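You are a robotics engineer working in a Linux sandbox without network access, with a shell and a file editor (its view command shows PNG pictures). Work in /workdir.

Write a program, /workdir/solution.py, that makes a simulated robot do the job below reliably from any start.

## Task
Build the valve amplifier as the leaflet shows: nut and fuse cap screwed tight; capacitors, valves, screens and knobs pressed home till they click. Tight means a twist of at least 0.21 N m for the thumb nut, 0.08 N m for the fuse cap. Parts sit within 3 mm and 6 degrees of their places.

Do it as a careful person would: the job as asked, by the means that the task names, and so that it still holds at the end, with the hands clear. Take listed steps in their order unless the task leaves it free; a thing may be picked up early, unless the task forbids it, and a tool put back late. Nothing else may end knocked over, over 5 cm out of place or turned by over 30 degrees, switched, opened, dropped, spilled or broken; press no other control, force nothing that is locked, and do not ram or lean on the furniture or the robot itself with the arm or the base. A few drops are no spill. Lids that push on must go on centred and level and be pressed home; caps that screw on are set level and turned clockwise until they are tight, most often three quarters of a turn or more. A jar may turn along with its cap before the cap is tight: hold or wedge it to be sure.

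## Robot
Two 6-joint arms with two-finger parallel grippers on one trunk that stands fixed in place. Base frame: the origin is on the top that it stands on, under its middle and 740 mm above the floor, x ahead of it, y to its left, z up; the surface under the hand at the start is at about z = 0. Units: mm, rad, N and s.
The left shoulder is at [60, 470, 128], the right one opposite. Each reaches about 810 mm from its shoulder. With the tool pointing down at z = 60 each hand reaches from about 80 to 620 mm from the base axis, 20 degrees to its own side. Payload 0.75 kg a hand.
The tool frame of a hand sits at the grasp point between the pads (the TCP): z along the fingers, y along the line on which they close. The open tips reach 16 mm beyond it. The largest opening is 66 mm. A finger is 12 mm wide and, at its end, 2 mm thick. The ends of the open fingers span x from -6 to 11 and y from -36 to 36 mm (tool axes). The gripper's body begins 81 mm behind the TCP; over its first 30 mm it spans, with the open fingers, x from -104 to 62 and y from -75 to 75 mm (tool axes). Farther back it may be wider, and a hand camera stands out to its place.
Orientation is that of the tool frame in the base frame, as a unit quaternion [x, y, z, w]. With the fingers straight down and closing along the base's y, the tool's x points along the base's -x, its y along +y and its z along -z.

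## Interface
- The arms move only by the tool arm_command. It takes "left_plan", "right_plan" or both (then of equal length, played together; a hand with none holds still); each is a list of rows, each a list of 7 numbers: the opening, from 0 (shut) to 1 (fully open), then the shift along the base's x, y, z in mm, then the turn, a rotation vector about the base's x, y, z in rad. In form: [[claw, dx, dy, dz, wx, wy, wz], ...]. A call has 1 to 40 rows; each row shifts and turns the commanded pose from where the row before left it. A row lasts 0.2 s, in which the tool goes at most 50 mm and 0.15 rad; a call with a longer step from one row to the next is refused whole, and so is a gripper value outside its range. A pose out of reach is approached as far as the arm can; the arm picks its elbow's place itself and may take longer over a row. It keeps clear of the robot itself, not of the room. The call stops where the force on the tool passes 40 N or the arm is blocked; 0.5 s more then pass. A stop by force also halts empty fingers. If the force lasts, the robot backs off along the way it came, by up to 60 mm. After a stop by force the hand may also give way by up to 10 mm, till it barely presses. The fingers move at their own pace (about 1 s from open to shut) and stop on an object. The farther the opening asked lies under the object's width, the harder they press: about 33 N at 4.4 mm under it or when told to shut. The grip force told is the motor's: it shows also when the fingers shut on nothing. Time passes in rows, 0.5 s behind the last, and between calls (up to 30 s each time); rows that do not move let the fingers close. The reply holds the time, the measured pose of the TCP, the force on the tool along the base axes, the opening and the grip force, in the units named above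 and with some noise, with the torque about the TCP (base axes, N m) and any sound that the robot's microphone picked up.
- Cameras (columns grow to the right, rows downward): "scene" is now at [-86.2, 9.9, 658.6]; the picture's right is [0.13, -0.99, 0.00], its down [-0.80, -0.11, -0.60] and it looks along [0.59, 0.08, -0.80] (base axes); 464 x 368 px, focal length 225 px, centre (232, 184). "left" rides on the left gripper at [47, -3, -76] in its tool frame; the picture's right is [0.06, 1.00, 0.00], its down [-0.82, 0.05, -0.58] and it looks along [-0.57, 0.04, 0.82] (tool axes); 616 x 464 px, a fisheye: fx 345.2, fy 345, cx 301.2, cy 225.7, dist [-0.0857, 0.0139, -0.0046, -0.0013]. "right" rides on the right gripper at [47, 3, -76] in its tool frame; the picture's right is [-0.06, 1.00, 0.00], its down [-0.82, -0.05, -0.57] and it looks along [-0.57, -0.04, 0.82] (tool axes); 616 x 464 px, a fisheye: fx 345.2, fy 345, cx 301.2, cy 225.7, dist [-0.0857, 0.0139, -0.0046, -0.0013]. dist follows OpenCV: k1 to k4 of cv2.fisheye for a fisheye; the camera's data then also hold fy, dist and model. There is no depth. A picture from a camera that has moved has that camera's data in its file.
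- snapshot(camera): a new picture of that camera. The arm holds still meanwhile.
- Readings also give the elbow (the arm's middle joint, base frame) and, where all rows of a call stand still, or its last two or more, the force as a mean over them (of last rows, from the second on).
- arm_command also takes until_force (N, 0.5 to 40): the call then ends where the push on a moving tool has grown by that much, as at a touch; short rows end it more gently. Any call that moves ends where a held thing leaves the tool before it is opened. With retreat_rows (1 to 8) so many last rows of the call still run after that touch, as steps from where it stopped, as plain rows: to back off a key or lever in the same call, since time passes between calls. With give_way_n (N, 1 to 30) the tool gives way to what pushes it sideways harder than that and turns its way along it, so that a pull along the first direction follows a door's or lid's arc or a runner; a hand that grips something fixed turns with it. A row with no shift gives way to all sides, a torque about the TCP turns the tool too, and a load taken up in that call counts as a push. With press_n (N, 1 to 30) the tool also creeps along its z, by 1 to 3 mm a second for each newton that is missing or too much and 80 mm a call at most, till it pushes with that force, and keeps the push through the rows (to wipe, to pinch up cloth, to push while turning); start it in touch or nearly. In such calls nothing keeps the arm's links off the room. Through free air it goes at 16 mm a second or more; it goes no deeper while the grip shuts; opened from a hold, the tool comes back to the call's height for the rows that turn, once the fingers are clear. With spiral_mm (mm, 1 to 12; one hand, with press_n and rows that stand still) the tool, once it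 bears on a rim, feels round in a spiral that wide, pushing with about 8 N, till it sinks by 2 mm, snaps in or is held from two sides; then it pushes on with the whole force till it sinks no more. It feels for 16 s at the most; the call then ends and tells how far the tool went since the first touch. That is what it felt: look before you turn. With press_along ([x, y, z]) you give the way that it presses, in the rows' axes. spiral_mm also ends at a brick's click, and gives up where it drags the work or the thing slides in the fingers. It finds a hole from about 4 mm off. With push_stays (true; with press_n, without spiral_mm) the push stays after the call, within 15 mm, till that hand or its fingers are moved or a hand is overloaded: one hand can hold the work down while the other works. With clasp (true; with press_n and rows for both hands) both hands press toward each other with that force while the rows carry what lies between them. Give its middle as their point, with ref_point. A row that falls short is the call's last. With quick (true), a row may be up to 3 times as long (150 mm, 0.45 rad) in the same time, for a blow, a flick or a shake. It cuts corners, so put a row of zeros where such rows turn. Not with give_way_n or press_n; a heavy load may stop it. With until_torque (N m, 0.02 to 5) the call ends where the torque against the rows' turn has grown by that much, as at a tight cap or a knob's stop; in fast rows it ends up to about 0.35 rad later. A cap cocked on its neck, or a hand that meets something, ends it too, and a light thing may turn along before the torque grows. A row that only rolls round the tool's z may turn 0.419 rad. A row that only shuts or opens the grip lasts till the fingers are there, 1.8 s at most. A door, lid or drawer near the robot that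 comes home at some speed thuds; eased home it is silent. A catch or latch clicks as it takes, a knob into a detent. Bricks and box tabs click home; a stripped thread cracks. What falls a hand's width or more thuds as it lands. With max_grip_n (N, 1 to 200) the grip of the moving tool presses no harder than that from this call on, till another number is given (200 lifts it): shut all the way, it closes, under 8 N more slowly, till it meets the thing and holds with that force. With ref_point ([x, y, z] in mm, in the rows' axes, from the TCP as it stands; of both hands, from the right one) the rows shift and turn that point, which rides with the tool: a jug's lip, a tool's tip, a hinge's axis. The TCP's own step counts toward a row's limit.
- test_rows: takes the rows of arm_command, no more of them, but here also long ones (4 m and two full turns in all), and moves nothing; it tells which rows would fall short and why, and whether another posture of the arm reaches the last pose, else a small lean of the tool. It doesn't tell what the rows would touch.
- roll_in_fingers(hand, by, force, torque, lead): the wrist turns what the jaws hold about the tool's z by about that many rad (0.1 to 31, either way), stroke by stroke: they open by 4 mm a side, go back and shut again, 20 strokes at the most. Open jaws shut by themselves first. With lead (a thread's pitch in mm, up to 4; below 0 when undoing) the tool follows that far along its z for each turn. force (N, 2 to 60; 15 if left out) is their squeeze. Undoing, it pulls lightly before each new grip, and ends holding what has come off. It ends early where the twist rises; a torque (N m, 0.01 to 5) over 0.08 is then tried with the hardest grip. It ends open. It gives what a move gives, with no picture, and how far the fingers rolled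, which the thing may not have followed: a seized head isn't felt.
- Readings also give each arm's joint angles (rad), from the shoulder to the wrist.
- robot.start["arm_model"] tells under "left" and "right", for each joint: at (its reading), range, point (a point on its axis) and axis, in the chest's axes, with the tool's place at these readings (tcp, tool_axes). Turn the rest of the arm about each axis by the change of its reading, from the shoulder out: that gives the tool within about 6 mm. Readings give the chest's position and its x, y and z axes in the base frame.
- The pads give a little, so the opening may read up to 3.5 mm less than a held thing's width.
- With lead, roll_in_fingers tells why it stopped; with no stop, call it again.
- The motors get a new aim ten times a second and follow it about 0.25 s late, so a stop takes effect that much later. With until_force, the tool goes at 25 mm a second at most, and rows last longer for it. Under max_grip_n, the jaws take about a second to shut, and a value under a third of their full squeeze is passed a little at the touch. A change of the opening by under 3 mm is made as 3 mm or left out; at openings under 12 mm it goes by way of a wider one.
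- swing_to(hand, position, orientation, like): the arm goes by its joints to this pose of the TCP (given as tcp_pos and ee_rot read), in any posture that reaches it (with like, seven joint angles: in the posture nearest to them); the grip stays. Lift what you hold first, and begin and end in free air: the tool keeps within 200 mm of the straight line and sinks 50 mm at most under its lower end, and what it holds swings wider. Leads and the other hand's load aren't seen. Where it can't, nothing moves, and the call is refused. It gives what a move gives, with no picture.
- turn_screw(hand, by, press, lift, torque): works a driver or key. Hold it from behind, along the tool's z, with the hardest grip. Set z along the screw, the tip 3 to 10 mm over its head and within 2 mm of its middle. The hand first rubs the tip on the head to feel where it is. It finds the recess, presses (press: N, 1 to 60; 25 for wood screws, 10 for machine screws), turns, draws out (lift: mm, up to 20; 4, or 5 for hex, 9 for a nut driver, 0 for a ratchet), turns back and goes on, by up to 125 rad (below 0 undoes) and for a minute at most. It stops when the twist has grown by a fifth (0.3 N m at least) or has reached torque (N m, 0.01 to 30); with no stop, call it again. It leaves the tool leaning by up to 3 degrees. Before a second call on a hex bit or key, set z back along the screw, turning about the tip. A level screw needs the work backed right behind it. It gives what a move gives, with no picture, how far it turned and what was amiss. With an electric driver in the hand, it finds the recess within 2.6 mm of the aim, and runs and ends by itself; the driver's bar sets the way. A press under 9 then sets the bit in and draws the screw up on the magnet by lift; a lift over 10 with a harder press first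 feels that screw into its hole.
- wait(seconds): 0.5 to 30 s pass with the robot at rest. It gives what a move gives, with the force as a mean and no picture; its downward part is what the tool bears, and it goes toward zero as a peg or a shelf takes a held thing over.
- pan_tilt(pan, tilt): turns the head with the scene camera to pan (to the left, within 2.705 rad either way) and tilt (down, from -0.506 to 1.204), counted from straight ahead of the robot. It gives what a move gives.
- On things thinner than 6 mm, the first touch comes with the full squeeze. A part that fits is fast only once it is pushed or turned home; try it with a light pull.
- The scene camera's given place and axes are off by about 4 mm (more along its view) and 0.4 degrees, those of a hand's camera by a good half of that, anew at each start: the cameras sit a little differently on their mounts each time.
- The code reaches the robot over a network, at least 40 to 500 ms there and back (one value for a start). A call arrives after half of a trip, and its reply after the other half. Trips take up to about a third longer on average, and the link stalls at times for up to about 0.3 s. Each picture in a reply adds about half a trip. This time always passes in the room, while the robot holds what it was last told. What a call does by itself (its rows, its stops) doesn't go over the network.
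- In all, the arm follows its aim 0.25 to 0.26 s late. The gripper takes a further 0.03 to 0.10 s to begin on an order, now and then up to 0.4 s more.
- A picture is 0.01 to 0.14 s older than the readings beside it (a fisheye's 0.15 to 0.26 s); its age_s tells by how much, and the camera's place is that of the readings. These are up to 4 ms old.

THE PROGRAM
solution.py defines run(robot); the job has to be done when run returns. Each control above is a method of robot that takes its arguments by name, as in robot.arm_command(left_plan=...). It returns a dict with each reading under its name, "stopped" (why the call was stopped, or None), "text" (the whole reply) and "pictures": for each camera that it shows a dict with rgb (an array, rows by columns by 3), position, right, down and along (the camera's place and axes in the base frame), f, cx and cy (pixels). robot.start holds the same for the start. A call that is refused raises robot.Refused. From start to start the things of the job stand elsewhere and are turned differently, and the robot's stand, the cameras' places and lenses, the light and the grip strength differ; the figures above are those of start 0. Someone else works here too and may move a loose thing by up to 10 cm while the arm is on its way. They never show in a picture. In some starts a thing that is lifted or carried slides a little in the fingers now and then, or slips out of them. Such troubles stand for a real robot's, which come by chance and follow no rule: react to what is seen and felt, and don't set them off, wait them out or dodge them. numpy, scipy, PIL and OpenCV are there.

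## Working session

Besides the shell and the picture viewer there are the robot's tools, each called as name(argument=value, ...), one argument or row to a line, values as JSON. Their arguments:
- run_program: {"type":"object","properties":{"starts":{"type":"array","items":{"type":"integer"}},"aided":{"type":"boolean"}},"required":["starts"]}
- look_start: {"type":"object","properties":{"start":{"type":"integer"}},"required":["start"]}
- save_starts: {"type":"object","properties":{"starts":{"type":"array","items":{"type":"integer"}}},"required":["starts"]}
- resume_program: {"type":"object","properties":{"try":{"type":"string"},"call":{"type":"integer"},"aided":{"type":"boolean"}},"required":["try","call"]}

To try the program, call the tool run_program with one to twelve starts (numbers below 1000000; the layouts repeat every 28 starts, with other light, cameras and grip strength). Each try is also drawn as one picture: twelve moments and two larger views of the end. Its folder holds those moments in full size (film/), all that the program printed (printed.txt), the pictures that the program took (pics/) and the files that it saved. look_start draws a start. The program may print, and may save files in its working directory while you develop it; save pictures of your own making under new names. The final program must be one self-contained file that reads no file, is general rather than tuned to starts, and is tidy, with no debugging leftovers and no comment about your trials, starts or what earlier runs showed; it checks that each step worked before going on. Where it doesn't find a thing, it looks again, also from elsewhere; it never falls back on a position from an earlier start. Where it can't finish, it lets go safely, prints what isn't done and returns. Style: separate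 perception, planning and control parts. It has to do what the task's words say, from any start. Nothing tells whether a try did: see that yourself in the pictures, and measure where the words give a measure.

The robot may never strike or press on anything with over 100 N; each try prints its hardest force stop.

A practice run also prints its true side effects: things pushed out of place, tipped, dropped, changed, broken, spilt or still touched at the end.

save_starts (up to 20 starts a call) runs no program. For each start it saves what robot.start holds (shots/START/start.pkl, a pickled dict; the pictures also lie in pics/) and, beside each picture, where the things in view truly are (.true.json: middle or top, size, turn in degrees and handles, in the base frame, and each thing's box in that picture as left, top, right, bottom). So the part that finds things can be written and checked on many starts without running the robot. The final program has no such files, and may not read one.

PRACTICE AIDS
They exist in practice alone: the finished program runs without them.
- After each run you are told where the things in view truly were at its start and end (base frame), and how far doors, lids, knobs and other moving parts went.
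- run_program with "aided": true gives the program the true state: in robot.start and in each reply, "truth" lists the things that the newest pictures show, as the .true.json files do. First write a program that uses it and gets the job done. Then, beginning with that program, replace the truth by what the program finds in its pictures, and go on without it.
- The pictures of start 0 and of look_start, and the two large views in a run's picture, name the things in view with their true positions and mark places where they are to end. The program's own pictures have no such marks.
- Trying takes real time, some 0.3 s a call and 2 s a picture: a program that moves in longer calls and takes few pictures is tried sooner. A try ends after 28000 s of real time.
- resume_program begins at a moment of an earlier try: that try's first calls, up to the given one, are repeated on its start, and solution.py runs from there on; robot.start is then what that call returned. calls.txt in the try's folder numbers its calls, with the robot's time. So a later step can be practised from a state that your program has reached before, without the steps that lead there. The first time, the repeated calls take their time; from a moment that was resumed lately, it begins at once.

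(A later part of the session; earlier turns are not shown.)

```bash
cd /workdir/dev; cat src/26_parts.py src/27_edges.py; cat ed.py
```

```text
# =====================================================================================================
# Perception: the parts
# =====================================================================================================

def tones(picture):
    """Each pixel's warmth, greenness and lightness, counted from those of the wood around it."""
    r, g, b = np.moveaxis(np.log(picture.smooth), -1, 0)
    values = np.dstack([r - b, g - (r + b) / 2, g])
    small = values[::8, ::8]
    wood = (np.abs(small[..., 0] - 0.7) < 0.35) & (np.abs(small[..., 1] - 0.06) < 0.15) & (small[..., 2] > 3.7)
    wood &= picture.blocked[::8, ::8] == 0
    usual = np.median(small[wood], 0) if wood.sum() > 25 else np.array([0.65, 0.05, 4.8])
    wood &= np.abs(small[..., 0] - usual[0] + 0.3 * np.maximum(small[..., 2] - usual[2], 0)) < 0.17
    sums = cv2.GaussianBlur(np.dstack([(small - usual) * wood[..., None], wood]).astype(np.float32), (0, 0), 4)
    local = (usual + sums[..., :3] / (sums[..., 3:] + 0.03)).astype(np.float32)
    return values - cv2.resize(local, values.shape[1::-1])


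@lru_cache(maxsize=1)
def looks_of(picture):
    """For each look, an image that runs from -1 (unlike it) to 1 (like it); 0 where the view is blocked."""
    warm, green, light = np.moveaxis(tones(picture), -1, 0)
    bright = np.clip(light, 0, 1)
    looks = np.zeros((GLASS + 1,) + warm.shape, np.float32)

    def define(look, *margins):
        looks[look] = np.clip(np.min(margins, 0), -1, 1) * (picture.blocked == 0)

    define(WARM, (warm + light + 0.72) * 2.5)
    define(WOOD, (0.17 - np.abs(warm)) * 10, (0.08 - np.abs(green)) * 20, (light + 0.8) * 4)
    define(BLUE, (-0.255 - green - 0.15 * warm + 0.5 * np.clip(-0.9 - warm, 0, 0.3)) * 9, (-0.4 - warm) * 4)
    define(GREEN, (green - 0.15) * 7, (-0.05 - warm) * 4)
    define(RED, (-0.17 - green) * 7, (warm + 0.3) * 4)
    define(GREENISH, (green - 0.03) * 9)
    define(REDDISH, (-0.04 - green) * 9)
    define(ORANGE, (warm - 0.25 + 0.6 * bright) * 3.5, (0.17 - green) * 12, (green + 0.15) * 10)
    define(YELLOW, (green + 0.08 * np.clip(warm, 0, 1) - 0.13 + 0.1 * bright) * 9, (warm + 0.8 * bright + 0.05) * 4)
    define(GREY, (-0.23 - warm) * 5, (light + 1.5 * np.minimum(warm + 0.55, 0) + 0.33) * 4, (0.08 - green) * 12, (green + 0.17) * 15)
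    define(BRASS, (light - 0.25) * 4, (-0.1 - warm) * 5, np.minimum((green + 0.08) * 15, 0.6))
    define(BAND, np.maximum((green - 0.035) * 14, -0.2), np.maximum((warm + 0.35) * 4, -0.2))
    define(LIT, (light + 0.6) * 2.5)
    define(SHADE, (-0.35 - light) * 2.5)
    define(SMOKY, (-0.2 - warm) * 6, (warm + 0.74) * 8, (0.1 - green) * 12, (green + 0.19) * 15, 1.1 - 2.5 * np.clip(light, 0, 0.6))
    define(DARK, (-0.66 - light - 0.8 * warm) * 3, (warm - light + 0.27) * 4, (0.1 - green) * 10, (green + 0.17) * 15)
    define(SILVER, (-0.3 - warm) * 5, (warm + 1.0) * 6, (0.1 - green) * 12, (green + 0.2) * 15)
    define(SMOKY, np.maximum(looks[SMOKY], looks[DARK]))
    define(BRASS, np.maximum(looks[BRASS], looks[YELLOW]))
    define(MIRROR, -np.maximum(np.maximum(looks[BLUE], 0.5 * looks[DARK]), 0))
    return looks


def cast(kind, feet, axes, eye, rays, grown=0.0):
    """For each pose (foot, axis) of a part and each ray, the look that the ray meets; -1 where it passes by."""
    offsets, axes, rays = (np.asarray(v, np.float32) for v in (eye - feet, axes, rays))
    start, climb_rate = (offsets * axes).sum(1)[:, None], axes @ rays.T
    climb_rate[np.abs(climb_rate) < 1e-5] = 1e-5
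    a = np.maximum(1 - climb_rate ** 2, 1e-6)
    b = offsets @ rays.T - climb_rate * start
    spare = b * b - a * ((offsets ** 2).sum(1)[:, None] - start ** 2)
    nearest, met = np.full(a.shape, np.inf, np.float32), np.full(a.shape, -1, np.int8)
    for low, high, radius, look in kind.guise(axes[0, 2] > 0.7)[1]:
        root = np.sqrt(np.maximum(spare + a * (radius + grown) ** 2, 0))
        ends = (low - grown - start) / climb_rate, (high + grown - start) / climb_rate
        wall, face = (-b - root) / a, np.minimum(*ends)
        enter = np.maximum(wall, face)
        hit = (enter < np.minimum((root - b) / a, np.maximum(*ends))) & (enter < nearest)
        if look == GLASS:
            met[hit & (met < 0)] = GLASS
            continue
        if look == METAL:
            outward = offsets[:, 2:] + enter * rays[:, 2] - (start + enter * climb_rate) * axes[:, 2:]
            upward = rays[:, 2] + 2 * np.where(wall > face, root * outward / radius ** 2, -climb_rate * axes[:, 2:])
            look = np.where(upward > 0.05, GREY, MIRROR)
        nearest, met = np.where(hit, enter, nearest), np.where(hit, look, met).astype(np.int8)
    return met


def off_robot(points):
    """Which points lie beside the robot's own feet."""
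    return np.all([np.hypot(points[..., 0] - x, points[..., 1] - y) > radius for x, y, radius, _ in ROBOT_POSTS], 0)


class Patch:
    """The rays of a picture through a ball, with the looks that they show; the robot's dark feet count for nothing."""

    def __init__(self, picture, middle, radius, count):
        self.eye = picture.eye
        across, up = square_to(unit(middle - self.eye))
        index = np.arange(count) + 0.5
        distance = np.linalg.norm(middle - self.eye)
        reach = radius * distance / math.sqrt(max(distance ** 2 - radius ** 2, 0.3 * distance ** 2)) * np.sqrt(index / count)
        points = middle + (reach * np.cos(2.39996 * index))[:, None] * across + (reach * np.sin(2.39996 * index))[:, None] * up
        self.rays = unit(points - self.eye)
        pixels = picture.project(points)
        self.free = (sample(picture.blocked, pixels, 1) == 0) & off_robot(picture.on_level(pixels, 10.0))
        self.looks = np.array([sample(image, pixels) for image in looks_of(picture)] + [np.zeros(count)]) * self.free

    def scores(self, kind, feet, axes):
        met = cast(kind, feet, axes, self.eye, self.rays)
        return (self.looks[met, np.arange(len(self.rays))] * np.where(met == BAND, 3, 1)).sum(1)

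    def judge(self, kind, foot, axis):
        """How well a part at this pose fits (1 at best), and how much of it is in view."""
        met, grown = (cast(kind, foot[None], axis[None], self.eye, self.rays, size)[0] for size in (0, 1.5))
        around = (cast(kind, foot[None], axis[None], self.eye, self.rays, 6)[0] >= 0) & (grown < 0) & self.free
        values = self.looks[met, np.arange(len(met))]
        groups = [values[(met == look) & self.free] for look in range(BLUE, MIRROR)]
        weights = np.sqrt([len(group) for group in groups])
        if not weights.any() or not around.any():
            return 0.0, 0.0
        inside = sum(weight * group.mean() for weight, group in zip(weights, groups) if weight) / weights.sum()
        spill = (self.looks[kind.guise(axis[2] > 0.7)[0], around] > 0).mean()
        return float(inside + values[met >= MIRROR].sum() / (met >= 0).sum() - 1.5 * spill), float(self.free[met >= 0].mean())


def resting(kind, state, guesses, level=0.0):
    """Feet and axes for rows of (x, y, heading) of a part's middle."""
    if state == LYING:
        axes = np.c_[np.cos(guesses[:, 2]), np.sin(guesses[:, 2]), np.zeros(len(guesses))]
    else:
        axes = np.tile(UP if state == STANDING else -UP, (len(guesses), 1))
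    height = level + (kind.radius if state == LYING else kind.height / 2)
    return np.c_[guesses[:, :2], np.full(len(guesses), height)] - axes * kind.height / 2, axes


def fit_resting(picture, kind, state, middle, heading_guess, doubt, level=0.0, rays=500):
    """Fits a part that rests on a level, near a guess of its middle and of its heading (None: any)."""
    size = math.hypot(kind.radius, kind.height / 2)
    turn = 0.0 if state != LYING else doubt / 40
    headings = np.linspace(0, 2 * math.pi, 400) if heading_guess is None else heading_guess + math.pi * np.arange(120)
    guesses = np.random.default_rng(0).normal(size=(len(headings), 3)) * [doubt, doubt, turn] / 2
    guesses += np.c_[np.tile(middle[:2], (len(headings), 1)), headings]
    middle = np.r_[middle[:2], level + (kind.radius if state == LYING else kind.height / 2)]
    for count, spread in ((400, doubt / 3), (rays, doubt / 16 + 0.4)):
        patch = Patch(picture, middle, size + 3 * spread + 6, count)
        best, value = climb(lambda g: patch.scores(kind, *resting(kind, state, g, level)), guesses,
                            np.array([spread, spread, spread / 25]), 3, 60)
        guesses, middle[:2] = best[None], best[:2]
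    feet, axes = resting(kind, state, np.array([best, best + [0, 0, math.pi]]), level)
    lead = np.subtract(*patch.scores(kind, feet, axes))
    index = int(lead < 0)
    part = Part(kind, feet[index], axes[index], *patch.judge(kind, feet[index], axes[index]), abs(lead) / max(value, 1))
    if kind is FUSE_STAND:
        part.fit = min(part.fit, rim_contrast(picture, part))
    return part


def rim_contrast(picture, stand):
    """How clearly the wooden stand's top is lighter than what lies around it."""
    ring = np.array([heading(angle) for angle in np.arange(24) * math.pi / 12])
    inner, outer = (stand.foot + UP * STAND_TOP + (stand.kind.radius + step) * ring for step in (-2, 2))
    contrast = np.log(sample(picture.smooth, picture.project(inner), 1) / sample(picture.smooth, picture.project(outer), 1))
    free = picture.sees(inner) & picture.sees(outer)
    return float(np.clip(10 * contrast[free, 0], -1, 1).mean()) if free.sum() > 8 else 0.0


def way_round_by_ends(picture, tube):
    """Evidence that a lying capacitor or screen points as its axis says: its metal top mirrors the wood."""
    for sign in (1, -1):
        end = tube.middle + sign * tube.axis * tube.kind.height / 2
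        facing = sign * tube.axis @ unit(picture.eye - end)
        points = end + np.array([y * np.cross(UP, tube.axis) + z * UP for y in (-9, -7, 7, 9) for z in (-3, 0, 3)])
        if facing > 0.25:
            seen = sample(looks_of(picture)[WARM], picture.project(points)).mean()
            return sign * seen * min(4 * (facing - 0.25), 1) * min(250 / np.linalg.norm(picture.eye - end), 1)
    return 0.0


def seeds(picture, look, room):
    """Pixels in the middle of patches of a look that lie on the wood, with each patch's half width in mm."""
    looks = looks_of(picture)
    image = cv2.GaussianBlur(np.maximum(looks[look], 0), (0, 0), 1.5)
    depth = cv2.distanceTransform((image > 0.2).astype(np.uint8), cv2.DIST_L2, 3) + image
    rows, columns = np.nonzero((depth >= cv2.dilate(depth, np.ones((21, 21)))) & (image > 0.3))
    order = np.argsort(-depth[rows, columns])
    pixels = np.c_[columns, rows][order].astype(float)
    spots = picture.on_level(pixels, 15.0)
    distance = np.linalg.norm(spots - picture.eye, axis=1)
    ring = spots[:, None] + 50 * np.array([heading(a) for a in np.arange(16) * math.pi / 8])
    wood = sample(looks[WOOD], picture.project(ring)) * (room.from_furniture(ring) > 10)
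    good = (wood.sum(1) > 0.5) & (distance < 450) & room.in_work_area(spots) & ~room.hidden(picture.eye, spots)
    return zip(pixels[good], (depth[rows, columns][order] * distance / picture.focal[0])[good])


def find_loose(picture, room, kinds, any_state=False):
    """Every part of these kinds that the picture seems to show on the table."""
    finds = []
    guises = [(kind, state, *kind.guise(state == STANDING)) for kind in kinds
              for state in ((STANDING, LYING) + (UPSIDE_DOWN,) * (kind not in EITHER_WAY_UP) if any_state else (kind.usually,))]
    for look in sorted({key for _, _, key, _ in guises}, key=lambda look: (look == GREY, look)):
        for pixel, half_width in seeds(picture, look, room):
            ray = picture.rays(pixel)[None]
            if any(f.fit > 0.4 and cast(f.kind, f.foot[None], f.axis[None], picture.eye, ray, 2)[0, 0] >= 0 for f in finds):
                continue
            for kind, state, _, pieces in (guise for guise in guises if guise[2] == look):
                size = max(radius for *_, radius, shown in pieces if shown in (look, METAL, DARK, BRASS))
                if not 0.3 * size < half_width < 1.35 * size + 2 + (state != LYING) * size * kind.height / 150:
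                    continue
                start = picture.on_level(pixel, kind.radius if state == LYING else 0.85 * kind.height)
                find = fit_resting(picture, kind, state, start, None if state == LYING else 0.0,
                                   8 + kind.height / 3 if state == LYING else 4 + size / 2)
                if find.fit > 0.15 and find.view > 0.6 and room.from_furniture(find.core * [1, 1, 0] + UP * 15).min() > kind.radius - 3:
                    finds.append(find)
    return finds


def overlap(a, b):
    """How deep two parts would lie in each other."""
    apart = np.linalg.norm((a.core[:, None] - b.core)[..., :2], axis=-1).min()
    return a.kind.radius + b.kind.radius - apart


def refit(picture, part, doubt, rays=500):
    """A part fitted anew in a picture, as round as it was, with what the picture tells for that way round."""
    seen = fit_resting(picture, part.kind, part.state, part.middle, part.heading, doubt, part.level, rays)
    seen = seen if seen.axis @ part.axis >= 0 else seen.reversed()
    if seen.state == LYING:
        seen.way_round = way_round_by_ends(picture, seen) * (seen.fit > 0.2) if seen.kind in TUBES else 5 * seen.way_round * max(seen.fit, 0)
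    return seen


def seen_close(picture, part):
    """A part fitted anew in a close picture, and turned end for end if that fits better."""
    seen = refit(picture, part, 8, 2000)
    if part.state == LYING:
        seen.way_round = 2 * seen.way_round + min(part.way_round, 1)
        return seen if seen.way_round >= 0 else seen.reversed()
    if part.kind.usually == LYING:
        return max(seen, refit(picture, part.reversed(), 8, 2000), key=lambda fit: fit.fit)
    return seen


def averaged(find, fits, eyes):
    """One pose from a find's fits in several pictures; it fits the worse the less they agree."""
    weights = np.array([(f.view * 250 / max(np.linalg.norm(f.middle - eye), 200)) ** 3 for f, eye in zip(fits, eyes)])
    support = np.array([f.fit for f in fits]) * weights
    if not (support > 0).any():
        return Part(find.kind, find.foot, find.axis)
    trust = np.maximum(support, 0) ** 2
    axis, middle = unit(trust @ [f.axis for f in fits]), trust @ [f.middle for f in fits] / trust.sum()
    scatter = np.array([np.linalg.norm(f.middle - middle) + 20 * np.linalg.norm(np.cross(f.axis, axis)) for f in fits])
    fit = np.minimum(support, support / (1 + (scatter / 8) ** 4)).sum() / (weights.sum() + 0.3)
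    way_round = [f.way_round for f in fits] @ (np.ones(len(fits)) if find.kind in TUBES else weights)
    part = Part(find.kind, middle - axis * find.kind.height / 2, axis, fit, 1.0, way_round)
    return part if way_round >= 0 else part.reversed()


def take_stock(pictures, room, wanted, known=(), any_state=False):
    """The best finds in the pictures for the wanted numbers of each kind, apart from the known parts."""
    candidates = []
    for find in sorted((f for p in pictures for f in find_loose(p, room, wanted, any_state)), key=lambda f: -f.fit):
        if not any(c.kind is find.kind and c.state == find.state and np.linalg.norm(c.middle - find.middle) < 10 for c in candidates):
            candidates.append(find)
    fits, eyes = {find: [] for find in candidates}, {find: [] for find in candidates}
    for picture in pictures:
        for find in candidates:
            hidden = room.hidden(picture.eye, find.foot + np.linspace(0, find.kind.height, 5)[:, None] * find.axis)
            if np.linalg.norm(find.middle - picture.eye) < 480 and picture.sees(find.middle[None])[0] and not hidden[2]:
                seen = refit(picture, find, 6)
                seen.view *= 1 - hidden.mean()
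                fits[find].append(seen)
                eyes[find].append(picture.eye)
    chosen = []
    for find in sorted((averaged(c, fits[c], eyes[c]) for c in candidates), key=lambda f: -f.fit):
        lacking = sum(c.kind is find.kind for c in chosen) < wanted[find.kind]
        if lacking and find.fit > 0.15 and all(overlap(find, other) < 8 for other in (*chosen, *known)):
            chosen.append(find)
    return chosen


def bare_cells(picture, cells):
    """Which cells of the table the picture shows as bare wood."""
    rays = cells - picture.eye
    distance = np.linalg.norm(rays, axis=-1)
    wood = sample(cv2.blur(looks_of(picture)[WOOD], (3, 3)), picture.project(cells))
    return (wood > 0.1) & (distance < 650) & (rays[..., 2] < -0.35 * distance)


# =====================================================================================================
# Perception: a part's exact pose, from its edges in a close picture
# =====================================================================================================

@lru_cache(maxsize=2)
def edge_field(picture, blur):
    """At each pixel, the doubled angle of the edge there as a vector that is the longer the sharper the edge is."""
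    image = cv2.GaussianBlur(np.log(picture.rgb + np.float32(12)), (0, 0), blur)
    dx, dy = (cv2.Sobel(image, -1, *order, scale=blur / 8) for order in ((1, 0), (0, 1)))
    doubled = np.dstack([(dy * dy - dx * dx).sum(-1), -2 * (dx * dy).sum(-1)])
    return doubled / (np.linalg.norm(doubled, axis=-1, keepdims=True) + 0.001) ** 0.75


def outline(kind, eye):
    """Points on the edges that an eye sees of a part, and the edges' directions, all in the part's frame."""
    points, along = [], []
    for height, radius in kind.rims:
        angles = np.linspace(0, 2 * math.pi, 16 + int(2 * radius), endpoint=False)
        ring = np.c_[np.cos(angles), np.sin(angles), 0 * angles]
        points.append(radius * ring + UP * height)
        along.append(np.cross(UP, ring))
    for low, high, radius in kind.walls:
        heights = np.arange(low + 1, high, 2.5)[:, None]
        for side in (-1, 1) * int(np.hypot(*eye[:2]) > 1.5 * radius):
            points.append(radius * heading(math.atan2(eye[1], eye[0]) + side * math.acos(radius / np.hypot(*eye[:2]))) + UP * heights)
            along.append(UP + 0 * heights)
    if kind.upright:
        centre = UP * (kind.height - kind.radius)
        sight, share = unit(eye - centre), kind.radius / np.linalg.norm(eye - centre)
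        ring = np.array([heading(angle) for angle in np.arange(48) * math.pi / 24]) @ [*square_to(sight), sight]
        dome = kind.radius * (share * sight + math.sqrt(1 - share ** 2) * ring)
        points.append(centre + dome[dome[:, 2] > 0])
        along.append(np.cross(sight, ring)[dome[:, 2] > 0])
    points, along = np.concatenate(points), np.concatenate(along)
    rays = points + unit(eye - points) * np.arange(1, 60, 1.0)[:, None, None]
    radii, heights = np.hypot(rays[..., 0], rays[..., 1]), rays[..., 2]
    hidden = np.any([(radii < radius - 0.3) & (low + 0.2 < heights) & (heights < high - 0.2) for low, high, radius in kind.walls], (0, 1))
    return points[~hidden], along[~hidden]


def fit_edges(picture, kind, frame, motions, pivot, bound=np.inf):
    """Moves a part's frame till its edges lie on those of the picture; returns it with how sharp they are there.

    The rows of motions are the usual shifts and turns about the pivot; much larger ones need clear evidence, and none
    is more than `bound` times as large.
    """
    def moved(guesses):
        steps = guesses @ motions
        turns = Rotation.from_rotvec(steps[:, 3:]).as_matrix()
        return turns @ frame[:3, :3], pivot + steps[:, :3] + turns @ (frame[:3, 3] - pivot)

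    reach = np.abs(motions[:, :3]).sum(1) + np.abs(motions[:, 3:]).sum(1) * kind.height / 2
    pixel = np.linalg.norm(pivot - picture.eye) / picture.focal[0]
    best, random = np.zeros(len(motions)), np.random.default_rng(0)
    for blur, spread in ((2.0, np.linspace(0, 5, 2000)[:, None]), (1.0, np.ones((200, 1)) * np.minimum(2 * pixel / reach, 1))):
        here = pose(*(value[0] for value in moved(best[None])))
        points, along = outline(kind, carry(inverse(here), picture.eye))
        pixels = picture.project(carry(here, points))
        x, y = unit(picture.project(carry(here, points + 0.1 * along)) - pixels).T
        doubled, edges = np.c_[x * x - y * y, 2 * x * y], edge_field(picture, blur)

        def responses(guesses):
            rots, feet = moved(guesses)
            return (sample(edges, picture.project(points @ np.swapaxes(rots, 1, 2) + feet[:, None])) * doubled).sum(-1)

        def score(guesses):
            prior = 0.035 * np.log1p((guesses ** 2).sum(1) / 3) + np.maximum(np.abs(guesses).max(1) - bound, 0)
            return responses(guesses).mean(1) - prior

        guesses = best + random.normal(size=(len(spread), len(best))) * spread
        best, _ = climb(score, guesses, np.minimum(blur * pixel / reach, 1.5), 4, 150)
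    return pose(*(value[0] for value in moved(best[None]))), float(np.clip(responses(best[None]) / 0.25, -1, 1).mean())


def fit_held(picture, tool, kind, held):
    """Where a part truly sits in the fingers, which may have let it slide or swing a little.

    Glass shows faint edges, which tell little of how deep it sits. The thin fuse has too few to be followed far, and
    they hardly tell its tilt where the camera looks along it.
    """
    across, along, swing, bound = (0.5, 0.3, 0.008, np.inf) if kind.upright else (0.7, 1.2, 0.008, np.inf)
    if kind is FUSE:
        across, along, swing, bound = 0.5, 0.6, 0.025 if held[0, 2] < 0.26 else 0.004, 3
    motions = np.diag([across, 0.2, along, 0, swing, 0])[[0, 1, 2, 4]] @ np.kron(np.eye(2), tool[:3, :3].T)
    frame, sharpness = fit_edges(picture, kind, tool @ held, motions, carry(tool, PAD), bound)
    note('in hand', sharpness, step_between(held, inverse(tool) @ frame) * [1, 1, 1, 57.3, 57.3, 57.3])
    return inverse(tool) @ frame


def holder_is_empty(picture, mouth):
    """Whether the fuse holder's mouth, at this frame, shows black inside its rim."""
    ring = np.array([heading(angle) for angle in np.arange(12) * math.pi / 6])
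    inside, rim = (np.percentile(sample(picture.smooth[..., 1], picture.project(carry(mouth, radius * ring))), rank)
                   for radius, rank in ((1.8, 70), (5.5, 40)))
    note('mouth', float(inside / rim))
    return inside < 0.6 * rim
def sub(f,a,b,cnt=1):
    s=open('/workdir/dev/src/'+f).read();assert a in s,(f,a);open('/workdir/dev/src/'+f,'w').write(s.replace(a,b,cnt))
def between(f,a,b,new):
    s=open('/workdir/dev/src/'+f).read();i=s.index(a);j=s.index(b,i) if b else len(s);open('/workdir/dev/src/'+f,'w').write(s[:i]+new+s[j:])
```

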